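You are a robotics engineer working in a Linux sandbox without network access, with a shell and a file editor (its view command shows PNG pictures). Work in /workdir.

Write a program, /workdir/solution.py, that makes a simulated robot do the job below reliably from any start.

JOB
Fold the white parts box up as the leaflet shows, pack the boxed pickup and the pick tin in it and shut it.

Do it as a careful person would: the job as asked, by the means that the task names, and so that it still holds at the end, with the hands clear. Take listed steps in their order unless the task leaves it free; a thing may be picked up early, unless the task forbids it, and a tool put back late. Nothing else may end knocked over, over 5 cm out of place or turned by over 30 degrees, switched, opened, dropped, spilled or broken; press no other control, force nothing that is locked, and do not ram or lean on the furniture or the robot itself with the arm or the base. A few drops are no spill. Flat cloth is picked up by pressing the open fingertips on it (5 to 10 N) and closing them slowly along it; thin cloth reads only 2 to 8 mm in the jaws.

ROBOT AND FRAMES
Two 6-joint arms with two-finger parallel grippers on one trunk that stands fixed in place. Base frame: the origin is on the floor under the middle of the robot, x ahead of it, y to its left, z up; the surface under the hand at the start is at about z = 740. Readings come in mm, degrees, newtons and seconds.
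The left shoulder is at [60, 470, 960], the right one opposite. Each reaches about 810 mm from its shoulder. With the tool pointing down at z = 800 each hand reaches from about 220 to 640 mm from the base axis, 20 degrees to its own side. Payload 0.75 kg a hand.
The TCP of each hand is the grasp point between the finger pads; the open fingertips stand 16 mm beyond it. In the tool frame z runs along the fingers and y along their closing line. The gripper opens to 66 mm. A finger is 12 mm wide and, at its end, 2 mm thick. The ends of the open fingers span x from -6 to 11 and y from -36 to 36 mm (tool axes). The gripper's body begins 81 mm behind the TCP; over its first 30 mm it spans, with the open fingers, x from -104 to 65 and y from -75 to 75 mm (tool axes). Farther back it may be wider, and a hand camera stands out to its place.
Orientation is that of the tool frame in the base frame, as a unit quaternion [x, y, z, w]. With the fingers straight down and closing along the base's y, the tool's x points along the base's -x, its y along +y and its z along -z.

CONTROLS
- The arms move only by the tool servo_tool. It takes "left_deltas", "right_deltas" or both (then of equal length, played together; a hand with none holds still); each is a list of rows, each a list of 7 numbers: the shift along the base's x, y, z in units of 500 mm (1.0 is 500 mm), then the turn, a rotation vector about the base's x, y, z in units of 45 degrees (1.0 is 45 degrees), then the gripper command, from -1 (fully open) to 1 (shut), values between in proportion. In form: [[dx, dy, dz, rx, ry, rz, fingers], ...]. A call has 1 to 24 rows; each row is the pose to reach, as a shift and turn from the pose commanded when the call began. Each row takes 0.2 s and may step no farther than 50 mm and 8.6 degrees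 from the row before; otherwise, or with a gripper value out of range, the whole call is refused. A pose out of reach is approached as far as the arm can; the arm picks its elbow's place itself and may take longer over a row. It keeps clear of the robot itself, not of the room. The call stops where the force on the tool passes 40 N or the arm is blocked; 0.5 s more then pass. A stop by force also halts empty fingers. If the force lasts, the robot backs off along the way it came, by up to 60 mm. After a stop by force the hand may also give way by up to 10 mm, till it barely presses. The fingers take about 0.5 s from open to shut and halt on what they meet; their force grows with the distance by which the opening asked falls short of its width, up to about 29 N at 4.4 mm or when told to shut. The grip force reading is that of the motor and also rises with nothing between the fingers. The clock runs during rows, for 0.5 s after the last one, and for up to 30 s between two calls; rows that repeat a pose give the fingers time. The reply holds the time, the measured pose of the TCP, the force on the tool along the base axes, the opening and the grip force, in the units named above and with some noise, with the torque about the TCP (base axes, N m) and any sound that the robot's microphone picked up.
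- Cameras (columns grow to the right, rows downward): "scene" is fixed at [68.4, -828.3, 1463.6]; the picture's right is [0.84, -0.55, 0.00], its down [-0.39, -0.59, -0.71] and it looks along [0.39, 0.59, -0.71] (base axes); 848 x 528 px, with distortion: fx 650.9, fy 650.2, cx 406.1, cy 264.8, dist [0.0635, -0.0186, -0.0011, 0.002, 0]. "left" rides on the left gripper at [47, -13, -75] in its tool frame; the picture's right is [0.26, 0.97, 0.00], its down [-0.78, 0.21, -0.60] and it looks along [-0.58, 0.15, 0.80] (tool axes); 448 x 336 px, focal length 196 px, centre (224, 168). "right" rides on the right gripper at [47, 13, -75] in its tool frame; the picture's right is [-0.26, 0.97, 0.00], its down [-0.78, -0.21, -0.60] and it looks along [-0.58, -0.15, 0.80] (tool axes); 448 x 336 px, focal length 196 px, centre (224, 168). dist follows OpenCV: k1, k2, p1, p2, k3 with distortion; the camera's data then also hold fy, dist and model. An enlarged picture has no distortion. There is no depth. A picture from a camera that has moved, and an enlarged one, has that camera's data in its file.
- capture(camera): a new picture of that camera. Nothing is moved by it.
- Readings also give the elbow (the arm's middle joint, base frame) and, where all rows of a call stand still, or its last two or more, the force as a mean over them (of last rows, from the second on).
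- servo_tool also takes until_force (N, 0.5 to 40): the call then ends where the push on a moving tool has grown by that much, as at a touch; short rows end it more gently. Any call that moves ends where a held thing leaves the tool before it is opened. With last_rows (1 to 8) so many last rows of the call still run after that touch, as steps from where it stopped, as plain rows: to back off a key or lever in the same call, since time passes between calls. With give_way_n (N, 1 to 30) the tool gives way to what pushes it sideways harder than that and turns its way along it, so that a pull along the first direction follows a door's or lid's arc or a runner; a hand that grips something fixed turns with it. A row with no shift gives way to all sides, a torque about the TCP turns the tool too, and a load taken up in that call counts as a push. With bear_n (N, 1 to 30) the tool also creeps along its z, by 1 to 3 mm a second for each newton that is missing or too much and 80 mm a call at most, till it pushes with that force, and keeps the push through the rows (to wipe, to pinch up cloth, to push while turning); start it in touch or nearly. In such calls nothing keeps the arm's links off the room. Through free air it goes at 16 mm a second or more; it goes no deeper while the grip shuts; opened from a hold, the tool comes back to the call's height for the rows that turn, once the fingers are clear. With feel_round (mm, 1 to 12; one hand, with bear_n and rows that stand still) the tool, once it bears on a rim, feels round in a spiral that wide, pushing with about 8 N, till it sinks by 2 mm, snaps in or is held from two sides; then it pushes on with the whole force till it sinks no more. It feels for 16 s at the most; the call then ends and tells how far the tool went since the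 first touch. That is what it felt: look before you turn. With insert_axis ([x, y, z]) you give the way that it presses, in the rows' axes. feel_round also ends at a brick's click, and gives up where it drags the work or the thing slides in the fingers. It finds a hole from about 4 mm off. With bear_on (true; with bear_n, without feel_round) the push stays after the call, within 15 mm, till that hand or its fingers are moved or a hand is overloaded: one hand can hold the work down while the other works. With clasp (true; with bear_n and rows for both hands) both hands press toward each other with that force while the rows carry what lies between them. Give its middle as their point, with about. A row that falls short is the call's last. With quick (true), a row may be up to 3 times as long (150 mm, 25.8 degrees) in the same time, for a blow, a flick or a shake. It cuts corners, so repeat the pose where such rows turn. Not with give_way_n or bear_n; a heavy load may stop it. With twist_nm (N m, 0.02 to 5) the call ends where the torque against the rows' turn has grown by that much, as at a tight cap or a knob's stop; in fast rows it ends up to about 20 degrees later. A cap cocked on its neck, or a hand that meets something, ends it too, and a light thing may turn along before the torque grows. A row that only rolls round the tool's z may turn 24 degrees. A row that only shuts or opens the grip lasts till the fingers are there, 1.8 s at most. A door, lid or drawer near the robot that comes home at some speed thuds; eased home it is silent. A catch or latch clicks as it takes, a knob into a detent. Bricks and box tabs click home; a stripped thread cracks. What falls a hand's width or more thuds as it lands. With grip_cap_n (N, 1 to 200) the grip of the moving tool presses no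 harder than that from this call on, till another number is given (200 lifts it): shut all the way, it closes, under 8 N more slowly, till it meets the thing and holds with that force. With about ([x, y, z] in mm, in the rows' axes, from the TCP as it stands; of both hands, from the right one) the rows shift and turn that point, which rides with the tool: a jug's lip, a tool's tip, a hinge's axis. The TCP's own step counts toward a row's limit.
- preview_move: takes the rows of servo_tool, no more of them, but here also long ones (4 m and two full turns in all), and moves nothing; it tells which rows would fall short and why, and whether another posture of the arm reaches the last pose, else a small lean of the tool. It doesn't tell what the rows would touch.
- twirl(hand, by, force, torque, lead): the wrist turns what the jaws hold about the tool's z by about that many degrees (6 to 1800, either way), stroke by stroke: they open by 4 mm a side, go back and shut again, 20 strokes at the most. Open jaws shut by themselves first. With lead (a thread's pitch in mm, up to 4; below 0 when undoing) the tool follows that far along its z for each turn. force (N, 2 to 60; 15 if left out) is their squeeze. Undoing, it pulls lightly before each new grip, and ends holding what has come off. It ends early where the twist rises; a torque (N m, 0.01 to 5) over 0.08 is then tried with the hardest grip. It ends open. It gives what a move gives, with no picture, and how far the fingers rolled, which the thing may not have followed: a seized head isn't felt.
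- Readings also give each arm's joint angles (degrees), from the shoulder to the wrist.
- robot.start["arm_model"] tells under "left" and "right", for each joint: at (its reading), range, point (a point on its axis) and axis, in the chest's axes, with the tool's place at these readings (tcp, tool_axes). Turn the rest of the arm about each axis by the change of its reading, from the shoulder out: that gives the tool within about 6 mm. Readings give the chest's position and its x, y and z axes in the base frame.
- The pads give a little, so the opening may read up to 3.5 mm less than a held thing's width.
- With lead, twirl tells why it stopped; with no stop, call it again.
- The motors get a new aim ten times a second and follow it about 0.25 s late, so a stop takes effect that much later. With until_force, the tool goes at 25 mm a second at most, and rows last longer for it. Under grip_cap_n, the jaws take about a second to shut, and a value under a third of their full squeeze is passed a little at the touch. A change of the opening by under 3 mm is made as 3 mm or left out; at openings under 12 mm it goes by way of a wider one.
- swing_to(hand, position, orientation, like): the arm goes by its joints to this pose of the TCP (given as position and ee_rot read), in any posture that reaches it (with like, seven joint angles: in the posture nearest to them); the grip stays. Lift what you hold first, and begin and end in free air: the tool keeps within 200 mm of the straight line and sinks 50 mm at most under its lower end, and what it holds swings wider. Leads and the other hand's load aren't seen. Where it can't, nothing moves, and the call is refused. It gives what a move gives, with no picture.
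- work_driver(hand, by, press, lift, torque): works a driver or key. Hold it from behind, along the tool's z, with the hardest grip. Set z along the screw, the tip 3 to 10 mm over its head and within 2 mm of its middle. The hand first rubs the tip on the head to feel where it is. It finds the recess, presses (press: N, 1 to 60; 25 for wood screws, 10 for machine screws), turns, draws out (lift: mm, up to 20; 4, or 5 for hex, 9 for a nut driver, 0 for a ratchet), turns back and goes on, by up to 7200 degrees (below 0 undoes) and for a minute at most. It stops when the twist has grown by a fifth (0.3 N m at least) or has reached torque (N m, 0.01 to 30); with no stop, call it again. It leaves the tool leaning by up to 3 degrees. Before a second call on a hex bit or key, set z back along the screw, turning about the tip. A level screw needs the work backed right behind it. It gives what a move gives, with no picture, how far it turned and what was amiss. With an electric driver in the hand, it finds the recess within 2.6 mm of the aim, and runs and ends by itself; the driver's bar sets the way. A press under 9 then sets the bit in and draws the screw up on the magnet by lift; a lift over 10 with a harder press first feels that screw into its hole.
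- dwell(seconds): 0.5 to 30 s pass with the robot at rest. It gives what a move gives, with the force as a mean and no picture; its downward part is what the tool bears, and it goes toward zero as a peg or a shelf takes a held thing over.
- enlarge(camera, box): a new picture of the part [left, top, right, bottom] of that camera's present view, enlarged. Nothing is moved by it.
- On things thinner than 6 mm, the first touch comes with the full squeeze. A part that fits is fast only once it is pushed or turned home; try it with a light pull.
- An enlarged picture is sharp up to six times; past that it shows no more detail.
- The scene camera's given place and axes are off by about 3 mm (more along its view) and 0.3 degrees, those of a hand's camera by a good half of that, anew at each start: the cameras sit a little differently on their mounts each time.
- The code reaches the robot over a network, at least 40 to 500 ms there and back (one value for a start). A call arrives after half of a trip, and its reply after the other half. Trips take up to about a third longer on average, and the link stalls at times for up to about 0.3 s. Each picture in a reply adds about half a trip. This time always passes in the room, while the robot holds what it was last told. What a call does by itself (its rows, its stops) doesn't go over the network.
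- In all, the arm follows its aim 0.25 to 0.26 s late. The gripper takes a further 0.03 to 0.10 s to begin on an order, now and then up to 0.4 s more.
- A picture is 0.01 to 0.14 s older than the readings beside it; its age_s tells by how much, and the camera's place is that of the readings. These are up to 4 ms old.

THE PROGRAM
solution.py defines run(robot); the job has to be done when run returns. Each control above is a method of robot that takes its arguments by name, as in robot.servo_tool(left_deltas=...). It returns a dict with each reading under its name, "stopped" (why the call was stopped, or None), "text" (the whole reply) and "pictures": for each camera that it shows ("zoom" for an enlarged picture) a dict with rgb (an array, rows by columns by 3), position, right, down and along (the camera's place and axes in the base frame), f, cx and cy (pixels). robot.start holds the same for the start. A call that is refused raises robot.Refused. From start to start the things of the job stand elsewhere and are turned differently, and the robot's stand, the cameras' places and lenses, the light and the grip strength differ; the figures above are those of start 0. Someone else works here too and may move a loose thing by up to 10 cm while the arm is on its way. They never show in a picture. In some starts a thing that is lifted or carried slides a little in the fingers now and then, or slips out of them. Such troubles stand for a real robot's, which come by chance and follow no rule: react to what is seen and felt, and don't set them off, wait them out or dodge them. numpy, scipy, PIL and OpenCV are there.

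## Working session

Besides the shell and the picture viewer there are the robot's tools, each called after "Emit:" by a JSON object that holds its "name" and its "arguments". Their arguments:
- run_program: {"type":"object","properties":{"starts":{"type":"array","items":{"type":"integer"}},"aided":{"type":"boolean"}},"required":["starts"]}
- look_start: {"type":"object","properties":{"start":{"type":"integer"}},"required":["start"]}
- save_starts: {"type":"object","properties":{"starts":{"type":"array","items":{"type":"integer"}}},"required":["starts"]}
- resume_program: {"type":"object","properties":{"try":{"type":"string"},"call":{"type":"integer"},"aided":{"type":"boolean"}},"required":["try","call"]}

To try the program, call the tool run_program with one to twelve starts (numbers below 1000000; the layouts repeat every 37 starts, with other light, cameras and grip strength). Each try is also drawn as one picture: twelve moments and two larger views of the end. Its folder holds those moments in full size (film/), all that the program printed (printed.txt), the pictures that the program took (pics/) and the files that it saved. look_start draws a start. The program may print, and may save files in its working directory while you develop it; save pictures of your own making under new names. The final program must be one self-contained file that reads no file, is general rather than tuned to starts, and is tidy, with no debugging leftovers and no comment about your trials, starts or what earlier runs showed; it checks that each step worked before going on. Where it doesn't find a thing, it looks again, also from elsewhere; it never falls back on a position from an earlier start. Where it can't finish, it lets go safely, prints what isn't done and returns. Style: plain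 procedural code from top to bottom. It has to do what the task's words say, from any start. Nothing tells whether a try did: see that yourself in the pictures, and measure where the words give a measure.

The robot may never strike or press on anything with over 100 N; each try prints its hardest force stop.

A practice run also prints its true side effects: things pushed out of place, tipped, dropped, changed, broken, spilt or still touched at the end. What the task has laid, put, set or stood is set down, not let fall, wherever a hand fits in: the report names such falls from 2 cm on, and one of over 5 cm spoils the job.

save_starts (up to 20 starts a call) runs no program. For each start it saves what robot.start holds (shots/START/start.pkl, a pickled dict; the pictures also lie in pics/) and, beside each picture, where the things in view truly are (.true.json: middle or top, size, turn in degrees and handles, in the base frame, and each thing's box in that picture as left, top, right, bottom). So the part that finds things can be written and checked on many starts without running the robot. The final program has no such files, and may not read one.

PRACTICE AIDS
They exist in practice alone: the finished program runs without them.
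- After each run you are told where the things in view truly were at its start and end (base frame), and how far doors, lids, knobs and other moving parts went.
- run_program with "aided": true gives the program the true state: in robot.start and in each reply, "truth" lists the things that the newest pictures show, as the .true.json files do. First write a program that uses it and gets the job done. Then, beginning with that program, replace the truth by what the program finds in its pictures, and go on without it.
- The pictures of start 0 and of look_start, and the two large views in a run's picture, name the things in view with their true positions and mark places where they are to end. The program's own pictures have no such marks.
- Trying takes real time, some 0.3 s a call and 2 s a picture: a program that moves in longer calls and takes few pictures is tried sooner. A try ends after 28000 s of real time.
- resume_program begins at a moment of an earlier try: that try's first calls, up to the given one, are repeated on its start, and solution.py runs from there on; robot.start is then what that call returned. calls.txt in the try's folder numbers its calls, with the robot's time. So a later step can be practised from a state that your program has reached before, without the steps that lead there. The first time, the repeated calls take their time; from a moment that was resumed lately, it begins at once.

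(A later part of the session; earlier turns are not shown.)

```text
truly, at the start (base frame, mm): white parts box middle [448.0, -93.0, 741.0], turned 163.0 degrees; boxed pickup middle [469.0, 239.0, 750.0], turned 166.0 degrees; white parts box inside top [448.0, -95.0, 743.0], turned 163.0 degrees; pick tin middle [315.0, 116.0, 749.0], turned 7.0 degrees; green power plug middle [433.0, 388.0, 745.0], turned -90.0 degrees; white parts box right side middle [341.0, -60.0, 741.0], turned to 0.0 degrees (shut 90.0, open 0.0); white parts box right back ear middle [310.0, -162.0, 741.0], turned to 0.0 degrees (shut 90.0, open 0.0); green power plug middle [433.0, 452.0, 745.0], turned -90.0 degrees; green power lead middle [340.0, 421.0, 743.0]; white parts box back wall middle [416.0, -196.0, 741.0], turned to -0.0 degrees (shut 90.0, open 0.0); white parts box right front ear middle [374.0, 43.0, 741.0], turned to -0.0 degrees (shut 90.0, open 0.0); white parts box right lid wing middle [288.0, -266.0, 741.0], turned to 0.0 degrees (shut 90.0, open 0.0); white parts box front wall middle [480.0, 9.0, 741.0], turned to -0.0 degrees (shut 90.0, open 0.0); white parts box lid middle [386.0, -293.0, 741.0], turned to 0.0 degrees (shut 90.0, open 0.0); white parts box wall top middle [489.0, 37.0, 741.0], turned to -0.0 degrees (shut 90.0, open 0.0); red jack plug middle [423.0, 527.0, 747.0], turned -90.0 degrees
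truly, at the end (base frame, mm): white parts box middle [395.0, -47.0, 741.0], turned 180.0 degrees; white parts box inside top [395.0, -49.0, 743.0], turned 180.0 degrees; bush nut middle [291.0, -555.0, 753.0], turned -90.0 degrees; bush nut middle [291.0, -597.0, 753.0], turned -90.0 degrees; bush nut middle [291.0, -639.0, 753.0], turned -90.0 degrees; green power lead middle [340.0, 421.0, 743.0]; peg board middle [274.0, -660.0, 749.0], turned -90.0 degrees; red jack plug middle [423.0, 527.0, 747.0], turned -90.0 degrees; green power plug middle [433.0, 452.0, 745.0], turned -90.0 degrees; green power plug middle [433.0, 388.0, 745.0], turned -90.0 degrees; machine head middle [277.0, -833.0, 759.0], turned 90.0 degrees; machine head middle [277.0, -888.0, 759.0], turned 90.0 degrees; machine head middle [277.0, -943.0, 759.0], turned 90.0 degrees
truly, parts that move: white parts box right side turns from 90 (shut) to 0 (open) degrees: 0 at the start, 0 to 155 on the way, 89.7 at the end; white parts box right back ear turns from 90 (shut) to 0 (open) degrees: 0 at the start, -49.6 to 172 on the way, 89.5 at the end; white parts box back wall turns from 90 (shut) to 0 (open) degrees: -0 at the start, -0.4 to 90.6 on the way, 87.7 at the end; white parts box right front ear turns from 90 (shut) to 0 (open) degrees: -0 at the start, -49.3 to 172 on the way, 89.6 at the end; white parts box right lid wing turns from 90 (shut) to 0 (open) degrees: 0 at the start, 0 to 172 on the way, 90.2 at the end; white parts box front wall turns from 90 (shut) to 0 (open) degrees: -0 at the start, -0.3 to 90.6 on the way, 89.5 at the end; white parts box lid turns from 90 (shut) to 0 (open) degrees: 0 at the start, -0.3 to 94.8 on the way, 94.8 at the end; white parts box wall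 top turns from 90 (shut) to 0 (open) degrees: -0 at the start, -0 to 97.4 on the way, 92.7 at the end
closing the lid: the flap does not go in
Trying to shut the lid: the lid does not stay shut.
The box is folded, packed and shut.

start 230: the program ran to its end; ended at 1776 s after 860 calls; force stops 1, the hardest at 40 N; side effects: none; picture: runs/081_start230/film.png
truly, at the start (base frame, mm): white parts box middle [423.0, -282.0, 741.0], turned 169.0 degrees; boxed pickup middle [350.0, 32.0, 750.0], turned 159.0 degrees; white parts box inside top [423.0, -284.0, 743.0], turned 169.0 degrees; pick tin middle [304.0, -63.0, 749.0], turned -84.0 degrees; white parts box right front ear middle [334.0, -155.0, 741.0], turned to -0.0 degrees (shut 90.0, open 0.0); white parts box inner wall middle [455.0, -120.0, 741.0], turned to -0.0 degrees (shut 90.0, open 0.0); white parts box wall top middle [449.0, -148.0, 741.0], turned to -0.0 degrees (shut 90.0, open 0.0); white parts box back wall middle [403.0, -387.0, 741.0], turned to -0.0 degrees (shut 90.0, open 0.0); white parts box front wall middle [444.0, -177.0, 741.0], turned to -0.0 degrees (shut 90.0, open 0.0); white parts box left back ear middle [513.0, -408.0, 741.0], turned to 0.0 degrees (shut 90.0, open 0.0); white parts box lid middle [383.0, -487.0, 741.0], turned to 0.0 degrees (shut 90.0, open 0.0); white parts box right side middle [313.0, -260.0, 741.0], turned to -0.0 degrees (shut 90.0, open 0.0); white parts box right back ear middle [293.0, -365.0, 741.0], turned to 0.0 degrees (shut 90.0, open 0.0); white parts box left lid wing middle [482.0, -510.0, 741.0], turned to 0.0 degrees (shut 90.0, open 0.0); white parts box left side middle [533.0, -304.0, 741.0], turned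 to 0.0 degrees (shut 90.0, open 0.0); white parts box right lid wing middle [283.0, -471.0, 741.0], turned to 0.0 degrees (shut 90.0, open 0.0)
truly, at the end (base frame, mm): white parts box middle [393.0, -46.0, 741.0], turned 179.0 degrees; white parts box inside top [393.0, -48.0, 743.0], turned 179.0 degrees; red jack plug middle [373.0, 427.0, 747.0], turned -90.0 degrees; green power plug middle [383.0, 352.0, 745.0], turned -90.0 degrees; green power lead middle [290.0, 321.0, 743.0]; bush nut middle [241.0, -655.0, 753.0], turned -90.0 degrees; green power plug middle [383.0, 288.0, 745.0], turned -90.0 degrees; bush nut middle [241.0, -697.0, 753.0], turned -90.0 degrees; bush nut middle [241.0, -739.0, 753.0], turned -90.0 degrees; peg board middle [224.0, -760.0, 749.0], turned -90.0 degrees; white parts box back wall middle [391.0, -129.0, 767.0], turned to 87.7 degrees (shut 90.0, open 0.0); wiring chart middle [686.0, 600.0, 873.0], turned -90.0 degrees; leaflet middle [667.0, -280.0, 873.0], turned -99.0 degrees
truly, parts that move: white parts box right front ear turns from 90 (shut) to 0 (open) degrees: -0 at the start, -48.5 to 172 on the way, 89.6 at the end; white parts box inner wall turns from 90 (shut) to 0 (open) degrees: -0 at the start, -0.1 to 109 on the way, 88.3 at the end; white parts box wall top turns from 90 (shut) to 0 (open) degrees: -0 at the start, -0.3 to 97.4 on the way, 90.9 at the end; white parts box back wall turns from 90 (shut) to 0 (open) degrees: -0 at the start, -0.7 to 90.6 on the way, 87.7 at the end; white parts box front wall turns from 90 (shut) to 0 (open) degrees: -0 at the start, -0.2 to 90.6 on the way, 89.4 at the end; white parts box left back ear turns from 90 (shut) to 0 (open) degrees: 0 at the start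, -46.2 to 172 on the way, 89.5 at the end; white parts box lid turns from 90 (shut) to 0 (open) degrees: 0 at the start, -0.4 to 94.8 on the way, 94.8 at the end; white parts box right side turns from 90 (shut) to 0 (open) degrees: -0 at the start, -0 to 154.7 on the way, 89.7 at the end
The box is folded, packed and shut.

start 233: the program ran to its end; ended at 1754 s after 812 calls; force stops 1, the hardest at 40 N; side effects: none; picture: runs/081_start233/film.png
truly, at the start (base frame, mm): white parts box middle [427.0, -110.0, 741.0], turned -163.0 degrees; boxed pickup middle [354.0, 241.0, 750.0], turned 93.0 degrees; white parts box inside top [427.0, -112.0, 743.0], turned -163.0 degrees; pick tin middle [515.0, 115.0, 749.0], turned -13.0 degrees; white parts box right side middle [319.0, -142.0, 741.0], turned to -0.0 degrees (shut 90.0, open 0.0); white parts box inner wall middle [379.0, 48.0, 741.0], turned to -0.0 degrees (shut 90.0, open 0.0); white parts box wall top middle [388.0, 21.0, 741.0], turned to -0.0 degrees (shut 90.0, open 0.0); white parts box right back ear middle [350.0, -244.0, 741.0], turned to 0.0 degrees (shut 90.0, open 0.0); white parts box right front ear middle [289.0, -39.0, 741.0], turned to -0.0 degrees (shut 90.0, open 0.0); white parts box front wall middle [396.0, -7.0, 741.0], turned to -0.0 degrees (shut 90.0, open 0.0); white parts box back wall middle [458.0, -213.0, 741.0], turned to -0.0 degrees (shut 90.0, open 0.0); white parts box left front ear middle [503.0, 25.0, 741.0], turned to -0.0 degrees (shut 90.0, open 0.0); green power lead middle [390.0, 371.0, 743.0]; white parts box right lid wing middle [391.0, -343.0, 741.0], turned to 0.0 degrees (shut 90.0, open 0.0); white parts box left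 side middle [534.0, -78.0, 741.0], turned to 0.0 degrees (shut 90.0, open 0.0); white parts box lid middle [487.0, -310.0, 741.0], turned to 0.0 degrees (shut 90.0, open 0.0)
truly, at the end (base frame, mm): white parts box middle [393.0, -46.0, 741.0], turned 179.0 degrees; white parts box inside top [393.0, -48.0, 743.0], turned 179.0 degrees; green power lead middle [390.0, 371.0, 743.0]; bush nut middle [341.0, -605.0, 753.0], turned -90.0 degrees; red jack plug middle [473.0, 477.0, 747.0], turned -90.0 degrees; bush nut middle [341.0, -647.0, 753.0], turned -90.0 degrees; green power plug middle [483.0, 402.0, 745.0], turned -90.0 degrees; green power plug middle [483.0, 338.0, 745.0], turned -90.0 degrees; bush nut middle [341.0, -689.0, 753.0], turned -90.0 degrees; peg board middle [324.0, -710.0, 749.0], turned -90.0 degrees; white parts box back wall middle [391.0, -129.0, 767.0], turned to 87.7 degrees (shut 90.0, open 0.0)
truly, parts that move: white parts box right side turns from 90 (shut) to 0 (open) degrees: -0 at the start, -0 to 154.3 on the way, 89.7 at the end; white parts box inner wall turns from 90 (shut) to 0 (open) degrees: -0 at the start, -0.2 to 108.9 on the way, 84.7 at the end; white parts box wall top turns from 90 (shut) to 0 (open) degrees: -0 at the start, -0 to 97.6 on the way, 94.5 at the end; white parts box right back ear turns from 90 (shut) to 0 (open) degrees: 0 at the start, -48 to 172 on the way, 89.5 at the end; white parts box right front ear turns from 90 (shut) to 0 (open) degrees: -0 at the start, -47.6 to 172 on the way, 89.6 at the end; white parts box front wall turns from 90 (shut) to 0 (open) degrees: -0 at the start, -0.2 to 90.6 on the way, 89.5 at the end; white parts box back wall turns from 90 (shut) to 0 (open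) degrees: -0 at the start, -0.3 to 90.6 on the way, 87.7 at the end; white parts box left front ear turns from 90 (shut) to 0 (open) degrees: -0 at the start, -51 to 172 on the way, 89.6 at the end
The box is folded, packed and shut.
```

```bash
cd /workdir && cmp solution.py bak/final_1450.py && echo same && ls runs/081_start200 && cat runs/081_start200/printed.txt | tail -40
```

```text
same
calls.txt
film
film.png
pics
printed.txt
solution.py
Trying to close the front wall: the left hand cannot reach its work.
Trying to close the front wall: the left hand cannot reach its work.
Trying to close the front wall: the left hand cannot reach its work.
Trying to close the front wall: the left hand cannot reach its work.
Not done: close the front wall, raise the near wing, raise the far wing, raise the flap, pack the box, shut the lid
```

View /workdir/runs/081_start200/film.png

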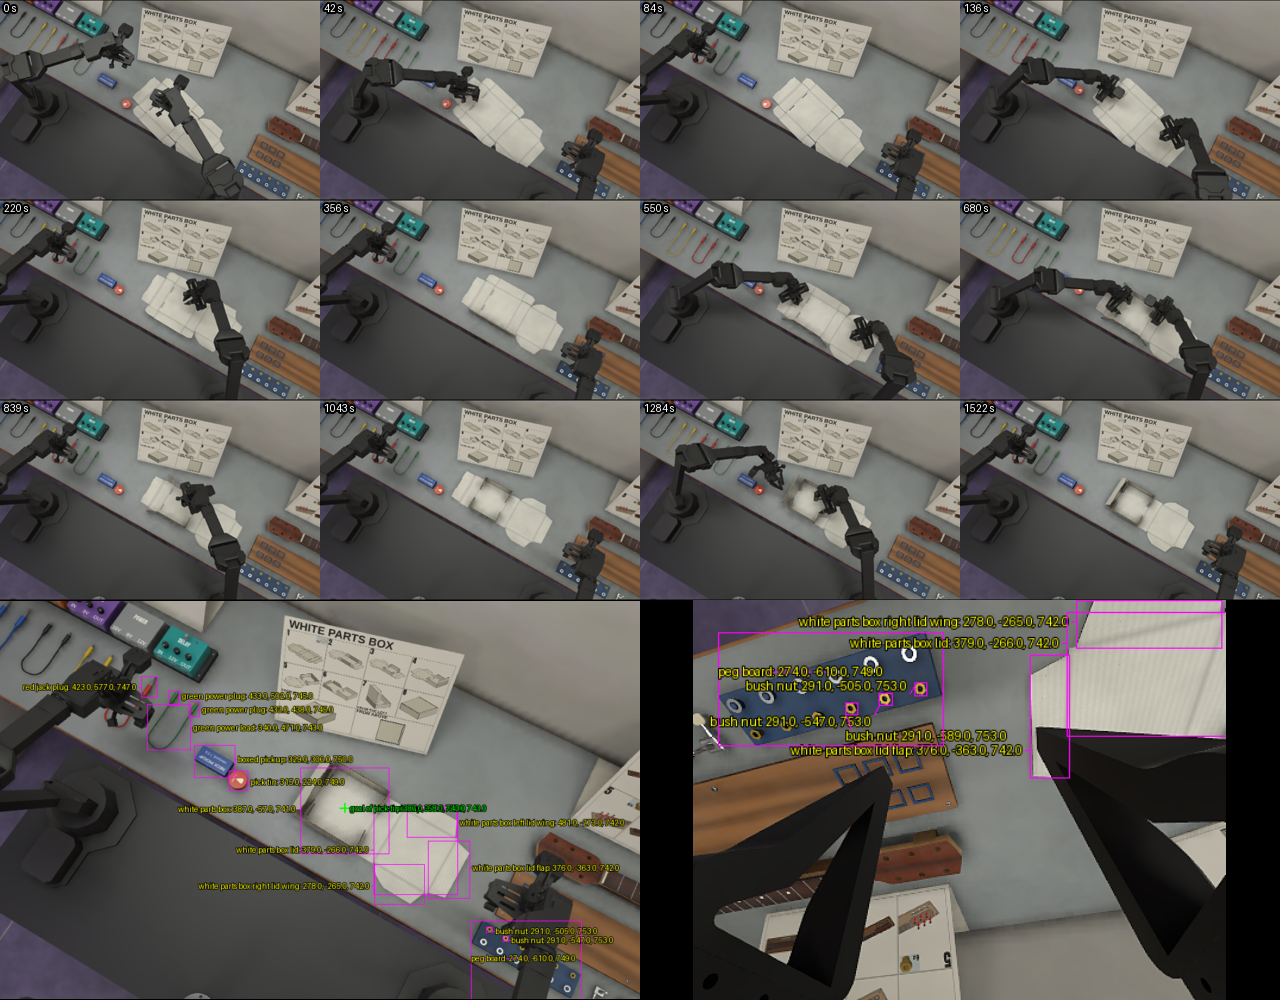

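```bash
cd /workdir && grep -n "cannot reach" solution.py; wc -l runs/081_start200/calls.txt; grep -n -i "stop\|short\|refus" runs/081_start200/calls.txt | tail -40 | cut -c1-260; ls runs/081_start203/film
```

```text
717:        raise Failed(f'the {hand} hand cannot reach its work')
683 runs/081_start200/calls.txt
00_0s.png
01_40s.png
02_87s.png
03_153s.png
04_249s.png
05_392s.png
06_567s.png
07_702s.png
08_870s.png
09_1133s.png
10_1392s.png
11_1690s.png
```

View /workdir/runs/081_start224/film.png

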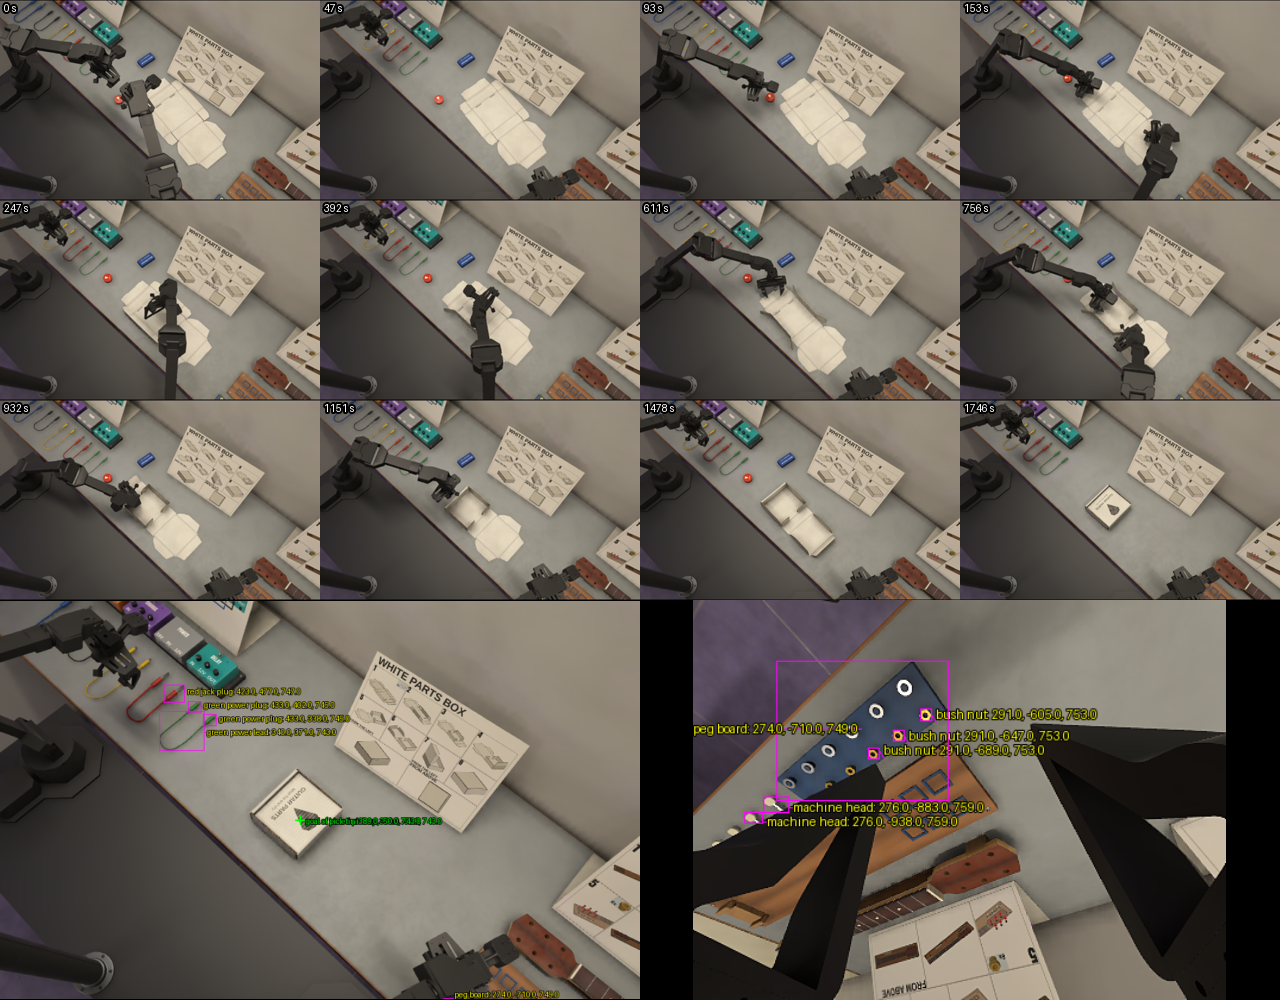

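```bash
cd /workdir && sed -n 660,760p solution.py; tail -150 runs/081_start200/calls.txt | cut -c1-160 | head -150
```

```text
FULL = 66.
NO_PUSH = np.zeros(3)
ARMS = {}


def joints(hand):
    """True joint angles by the last readings."""
    return inverse(hand, *read_pose(NOW['reply'], hand)) + MEAN[ERRORS[hand][:6]]


def opening(hand):
    return NOW['reply'][hand + '_gripper_width']


def tip_of(gap=0, finger=0):
    """Tool coordinates of the inner edge of one fingertip (+1 or -1), or of the middle (0)."""
    return np.array([2.5, finger * gap / 2, 16])


def tool_in_box(hand, tip):
    """Where a point of the tool is, and the tool's axes, in the box frame."""
    (p, R), (origin, axes) = forward(hand, joints(hand))[:2], box_pose()
    return (p + R @ tip - origin) @ axes, axes.T @ R


def sag_and_friction(hand, q, torque):
    """Degrees that the joints hang back under the arm's weight, and that their friction takes."""
    points = forward(hand, q)[3]
    elbow, wrist = (points[2:4] - SHOULDER[hand]) @ [cos(q[0]), sin(q[0]), 0]
    weight = np.array([0, .016 * wrist, .012 * (wrist - elbow), 0, 0, 0])
    load = np.abs(weight - torque) * [0, 1, 1, 0, 0, 0]
    return weight * .12, np.array([.09, .12, .1, .1, .2, .2]) + .1 * load


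def adopt(hand):
    """Go on from where the arm is."""
    ARMS[hand].update(q=joints(hand), torque=np.zeros(6), way=np.zeros(6))


def settle(hand):
    """At the start and after a stop, the robot's own command is what keeps the arm where it is."""
    q = inverse(hand, *read_pose(NOW['reply'], hand))
    ARMS[hand]['command'] = forward(hand, q - sag_and_friction(hand, q, 0)[0] - ARMS[hand]['sag'])[:2]
    adopt(hand)


def solve(hand, point, R, tip):
    """Joint angles that put a point of the tool at a point of the box frame; None if there are none."""
    origin, axes = box_pose()
    q = inverse(hand, origin + axes @ (point - R @ tip), axes @ R)
    return q if q is not None and (q > JOINT_LOW).all() and (q < JOINT_HIGH).all() else None


def step_at(hand, point, R, tip, gap, push=NO_PUSH, twist=NO_PUSH):
    """One step of a plan; push (N) and twist (N m) are what the tool puts on the work there."""
    q = solve(hand, np.asarray(point, float), R, tip)
    if q is None:
        raise Failed(f'the {hand} hand cannot reach its work')
    p, tool, joint_axes, points = forward(hand, q)
    axes = box_pose()[1]
    torque = np.cross(joint_axes, p + tool @ tip - points) @ (axes @ push) / 1000 + joint_axes @ (axes @ twist)
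    return q, torque, gap


def line(hand, point, R, tip, gap, push=NO_PUSH, pace=10., after=None, least=1):
    """Plan a straight move of a point of the tool, at pace mm a row."""
    q, torque, _ = after[-1] if after else (ARMS[hand]['q'], ARMS[hand]['torque'], None)
    (p, R0), (origin, axes) = forward(hand, q)[:2], box_pose()
    start, R0 = (p + R0 @ tip - origin) @ axes, axes.T @ R0
    spin = turn_of(R @ R0.T)
    last = step_at(hand, point, R, tip, gap, np.asarray(push, float))
    count = int(np.ceil(max(1, least, np.linalg.norm(point - start) / pace, np.linalg.norm(spin) / 6,
                            np.abs((last[1] - torque) / STIFFNESS).max() / 1.5)))
    plan = list(after or [])
    for part in np.arange(1, count + 1) / count:
        q = step_at(hand, start + part * (point - start), turn(part * spin) @ R0, tip, gap)[0]
        plan.append((q, torque + part * (last[1] - torque), gap))
    return plan


def through(hand, poses, pace=7.):
    """Plan a move through poses (point, R, tip, gap, push), with the opening changing evenly on the way."""
    plan, before = [], ARMS[hand]['gap']
    for point, R, tip, gap, push in poses:
        done = len(plan)
        plan = line(hand, point, R, tip, gap, push, pace=pace, after=plan, least=abs(gap - before) / pace)
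        gaps = np.linspace(before, gap, len(plan) - done + 1)[1:]
        plan[done:], before = [(q, torque, gap) for (q, torque, _), gap in zip(plan[done:], gaps)], gap
    return plan


def arc(hand, goal, gap, after=None):
    """Plan a move by the joints through free air."""
    q = after[-1][0] if after else ARMS[hand]['q']
    count = int(np.ceil(max(1, np.abs((goal - q) / [4, 4, 5, 7, 7, 7]).max())))
    return list(after or []) + [(q + part * (goal - q), np.zeros(6), gap) for part in np.arange(1, count + 1) / count]


def rows_of(hand, plan):
    """Commanded poses for a plan, in small enough steps; the quicker fingers get theirs a row later."""
    arm, rows = ARMS[hand], []
534 1165.2 s servo_tool
535 1167.1 s servo_tool
536 1170.6 s servo_tool
537 1176.2 s servo_tool
538 1181.7 s servo_tool
539 1184.8 s servo_tool
540 1184.9 s capture
541 1187.1 s servo_tool
542 1188.8 s servo_tool
543 1190.3 s servo_tool
544 1192.2 s servo_tool
545 1193.7 s servo_tool
546 1195.2 s servo_tool
547 1197.0 s servo_tool
548 1199.2 s servo_tool
549 1200.7 s servo_tool
550 1202.8 s servo_tool
551 1207.1 s servo_tool
552 1208.4 s servo_tool
553 1210.5 s servo_tool
554 1216.0 s servo_tool
555 1217.3 s servo_tool
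556 1217.5 s enlarge
557 1218.4 s capture
558 1223.2 s enlarge
559 1227.3 s servo_tool
560 1227.5 s capture
561 1229.5 s servo_tool
562 1230.9 s servo_tool
563 1232.4 s servo_tool
564 1234.3 s servo_tool
565 1235.6 s servo_tool
566 1240.3 s servo_tool
567 1240.5 s enlarge
568 1245.2 s servo_tool
569 1245.4 s capture
570 1247.3 s servo_tool
571 1248.8 s servo_tool
572 1250.7 s servo_tool
573 1255.4 s servo_tool
574 1257.3 s servo_tool
575 1261.0 s servo_tool
576 1266.5 s servo_tool
577 1267.8 s servo_tool
578 1269.7 s servo_tool
579 1273.2 s servo_tool
580 1278.8 s servo_tool
581 1284.3 s servo_tool
582 1286.9 s servo_tool
583 1287.1 s capture
584 1289.1 s servo_tool
585 1290.8 s servo_tool
586 1292.3 s servo_tool
587 1293.8 s servo_tool
588 1295.2 s servo_tool
589 1296.7 s servo_tool
590 1298.4 s servo_tool
591 1300.6 s servo_tool
592 1302.1 s servo_tool
593 1304.1 s servo_tool
594 1308.4 s servo_tool
595 1309.9 s servo_tool
596 1312.0 s servo_tool
597 1317.5 s servo_tool
598 1318.8 s servo_tool
599 1319.0 s enlarge
600 1319.9 s capture
601 1325.1 s enlarge
602 1329.6 s servo_tool
603 1329.8 s capture
604 1331.8 s servo_tool
605 1333.2 s servo_tool
606 1334.7 s servo_tool
607 1336.4 s servo_tool
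608 1337.9 s servo_tool
609 1343.0 s servo_tool
610 1343.2 s enlarge
611 1347.9 s servo_tool
612 1348.0 s capture
613 1350.0 s servo_tool
614 1351.5 s servo_tool
615 1353.4 s servo_tool
616 1358.1 s servo_tool
617 1360.0 s servo_tool
618 1363.5 s servo_tool
619 1369.0 s servo_tool
620 1370.3 s servo_tool
621 1372.2 s servo_tool
622 1375.7 s servo_tool
623 1381.2 s servo_tool
624 1386.7 s servo_tool
625 1389.4 s servo_tool
626 1389.6 s capture
627 1391.6 s servo_tool
628 1393.3 s servo_tool
629 1394.8 s servo_tool
630 1396.6 s servo_tool
631 1398.1 s servo_tool
632 1399.6 s servo_tool
633 1401.5 s servo_tool
634 1403.9 s servo_tool
635 1405.0 s servo_tool
636 1406.5 s servo_tool
637 1408.8 s servo_tool
638 1412.8 s servo_tool
639 1414.5 s servo_tool
640 1416.6 s servo_tool
641 1422.1 s servo_tool
642 1423.4 s servo_tool
643 1423.6 s enlarge
644 1430.7 s servo_tool
645 1430.8 s capture
646 1432.8 s servo_tool
647 1434.3 s servo_tool
648 1435.8 s servo_tool
649 1437.2 s servo_tool
650 1438.7 s servo_tool
651 1443.6 s servo_tool
652 1443.8 s enlarge
653 1448.5 s servo_tool
654 1448.7 s capture
655 1450.7 s servo_tool
656 1452.2 s servo_tool
657 1454.1 s servo_tool
658 1459.0 s servo_tool
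659 1460.9 s servo_tool
660 1464.4 s servo_tool
661 1469.9 s servo_tool
662 1471.2 s servo_tool
663 1473.1 s servo_tool
664 1476.6 s servo_tool
665 1482.2 s servo_tool
666 1487.7 s servo_tool
667 1490.8 s servo_tool
668 1490.9 s capture
669 1492.9 s servo_tool
670 1494.6 s servo_tool
671 1496.1 s servo_tool
672 1497.6 s servo_tool
673 1499.1 s servo_tool
674 1500.4 s servo_tool
675 1502.1 s servo_tool
676 1503.4 s servo_tool
677 1504.8 s servo_tool
678 1507.0 s servo_tool
679 1511.3 s servo_tool
680 1512.5 s servo_tool
681 1514.6 s servo_tool
682 1520.1 s servo_tool
683 1521.4 s servo_tool
```

```bash
cd /workdir && python3 - <<'E'
import glob
from PIL import Image, ImageDraw
import numpy as np
tiles=[]
for s in [200,203,206,209,212,215,218,221,224,227,230,233]:
    f=sorted(glob.glob(f'runs/081_start{s}/film/11_*.png'))[0]
    im=Image.open(f).convert('RGB')
    print(s,im.size)
    w,h=im.size
    c=im.crop((int(w*.28),int(h*.22),int(w*.80),int(h*.85))).resize((440,333))
    ImageDraw.Draw(c).text((4,4),str(s),fill=(255,255,0))
    tiles.append(c)
M=Image.new('RGB',(440*4,333*3))
for i,t in enumerate(tiles): M.paste(t,((i%4)*440,(i//4)*333))
M.save('/tmp/ends.png')
E
```

```text
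200 (640, 400)
203 (640, 400)
206 (640, 400)
209 (640, 400)
212 (640, 400)
215 (640, 400)
218 (640, 400)
221 (640, 400)
224 (640, 400)
227 (640, 400)
230 (640, 400)
233 (640, 400)
```

View /tmp/ends.png

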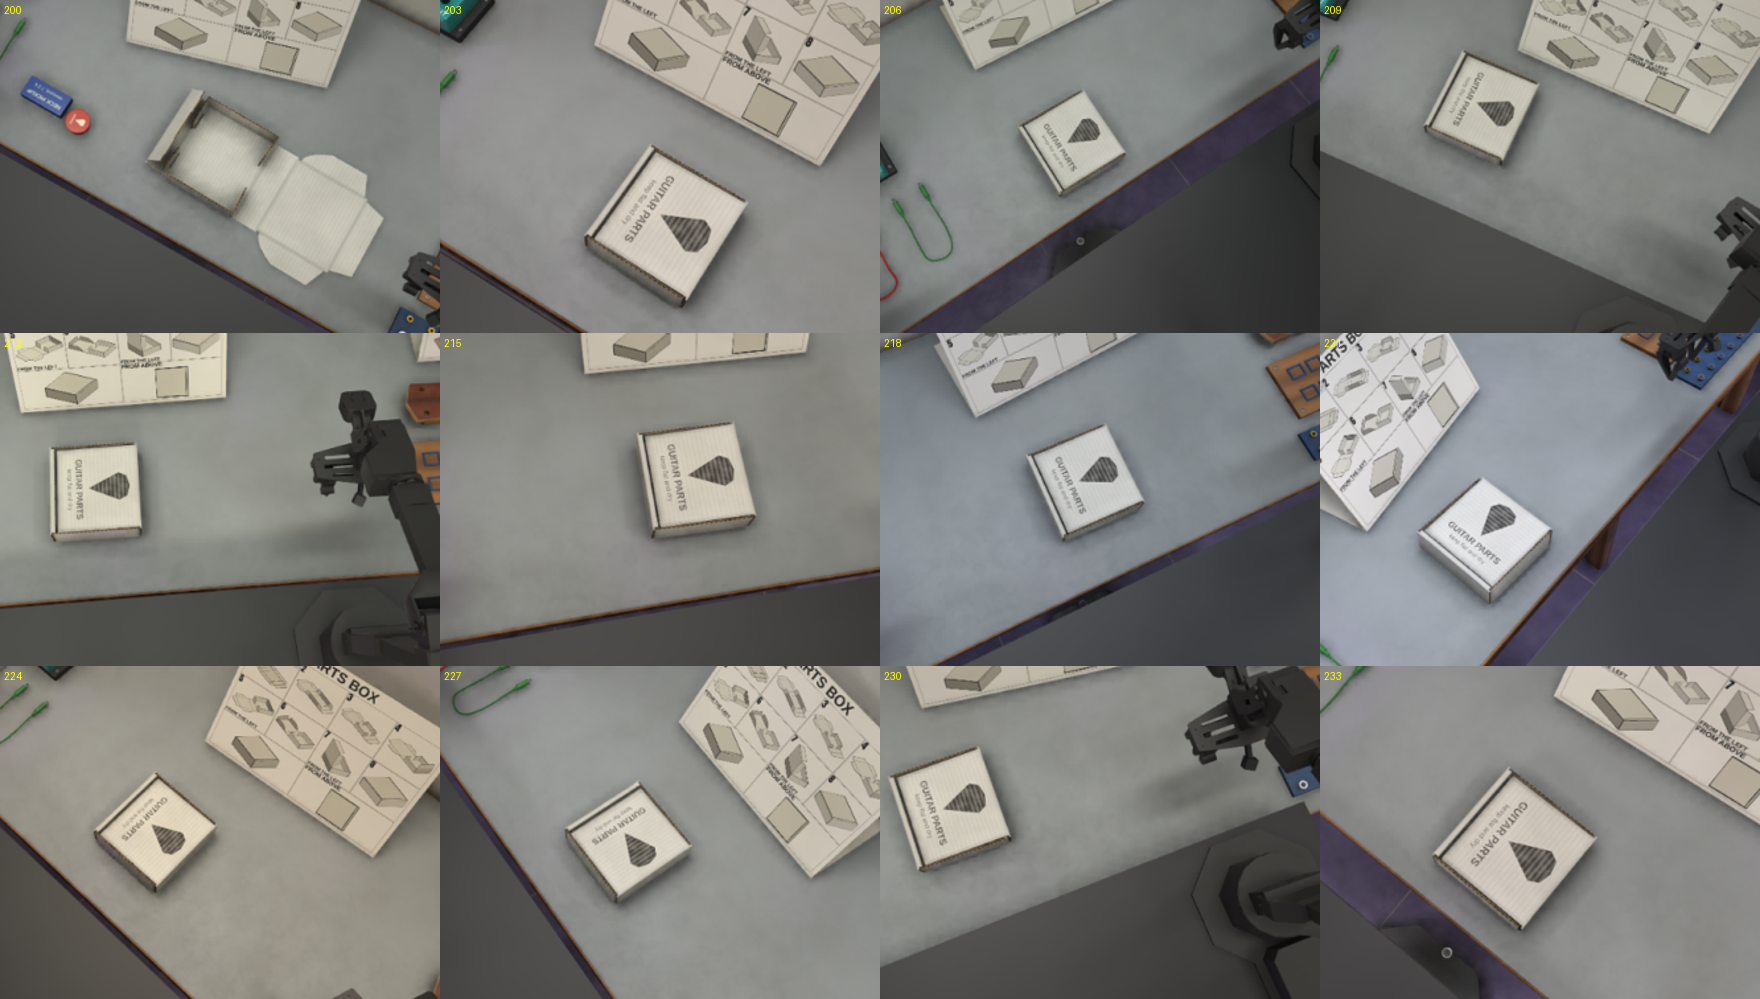

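```bash
cd /workdir && grep -n "^def " solution.py | sed -n 60,200p
```

```text
694:def adopt(hand):
699:def settle(hand):
706:def solve(hand, point, R, tip):
713:def step_at(hand, point, R, tip, gap, push=NO_PUSH, twist=NO_PUSH):
724:def line(hand, point, R, tip, gap, push=NO_PUSH, pace=10., after=None, least=1):
740:def through(hand, poses, pace=7.):
751:def arc(hand, goal, gap, after=None):
758:def rows_of(hand, plan):
775:def send(**call):
785:def play(plans, **limits):
804:def follow(hand, poses, pace=7., **limits):
819:def learn_sag(hand):
830:def start_up(robot):
854:def leaning(out, finger, lean=0., sideways=0.):
860:def hand_balls(hand, q, gap):
869:def arm_balls(hand, fingers_only):
883:def card_distance(points, frames):
893:def clearance(hand, q, gap, frames):
907:def ease(hand, q, gap, frames):
915:def easiest(hand, options, poses_of, frames=None):
926:def choose(hand, options, poses_of, frames=None, least=0.):
933:def homeward(hand, point):
937:def postures(hand, point, yaws=range(-180, 180, 30)):
946:def above(hand, point, R, tip, height):
956:def rise(hand, height):
966:def flight(hand, goal, gap, height):
978:def glide(hand, plan, most=99.):
988:def fly(hand, point, R, tip, gap, height=95., check=False):
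999:def choose_parking(hand):
1012:def park(*hands, height=110.):
1018:def lowest_tip(R):
1023:def touch_down(hand, point, R, tip, gap, force, approach=16 * UP):
1032:def holds(hand, spots):
1042:def hold_down(hand, spots):
1050:def lift_off(*hands):
1062:def close_up():
1067:def watch(hand):
1074:def view_from(hand, point, yaw=0., lean=0.):
1084:def views(*spots):
1095:def find_blank(moved=8., unsure=None):
1106:def arms_hide(creases):
1112:def measure(hand, **unsure):
1125:def calibrate(hand):
1142:def grip_for(hand, spots, shift, spin):
1148:def drag(grips, shift, spin, force):
1166:def slide(goal, force):
1181:def turning_point():
1194:def turn_round():
1213:def work_x(panel=''):
1220:def bring_to(y, panel=''):
1256:def bite(hand, crease, fold, overfold, attempt):
1313:def fold_up(hand, crease, goal, overfold, y):
1327:def curl_inner_wall():
1346:def on_side_wall(side, v, R, fold, force=0., off=0.):
1353:def press_side(hand, side, overfold):
1376:def square_sides(hand):
1388:def fold_ear(hand, side, end):
1424:def on_inner_wall(option, folds, along, force=0., off=0., low=14.):
1438:def on_front_wall(option, fold, force=0., off=0.):
1446:def stroke_front(hand, stages, folds=()):
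1458:def raise_front(hand):
1469:def break_wall_top(hand):
1490:def pinch_front(hand, finger, sideways):
1507:def roll_front(hand):
1530:def lock_front(hand):
1545:def find_item(item):
1555:def grasp(place, lean, gap, up=0.):
1561:def room_round(item, place, points):
1573:def finger_room(item, place):
1577:def body_room(item, place):
1583:def carry_height():
1588:def ways_to_take(item):
1593:def plan_carry(item, goals):
1610:def spot_item(item, place, lean):
1620:def holding(item):
1624:def stays_at(item, take):
1632:def pick_up(item, take, lean):
1648:def move_over(goal, lean):
1662:def set_down(item, goal, lean):
1678:def carry(item, places):
1699:def packed(item):
1704:def in_the_way(item, place, margin=0.):
1709:def free_places(item):
1721:def clear_way():
1733:def places_inside(item):
1745:def pack():
1763:def hold_contents(hand):
1771:def hold_front_wall(hand):
1786:def raise_lid(hand):
1808:def push_lid_over(hand):
1839:def tuck_flap(hand):
1887:def contents_show():
1900:def lid_is_slack():
1905:def close_lid():
1924:def shut():
1944:def survey():
1953:def get_ready():
1960:def make_room():
1966:def raise_side(side):
1979:def turn_ear_in(side, end):
1993:def close_front():
2024:def raise_wing(side):
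2028:def raise_flap():
2041:def withdraw(hand):
2059:def let_go():
2081:def work(name, step, sprung):
2096:def run(robot):
```

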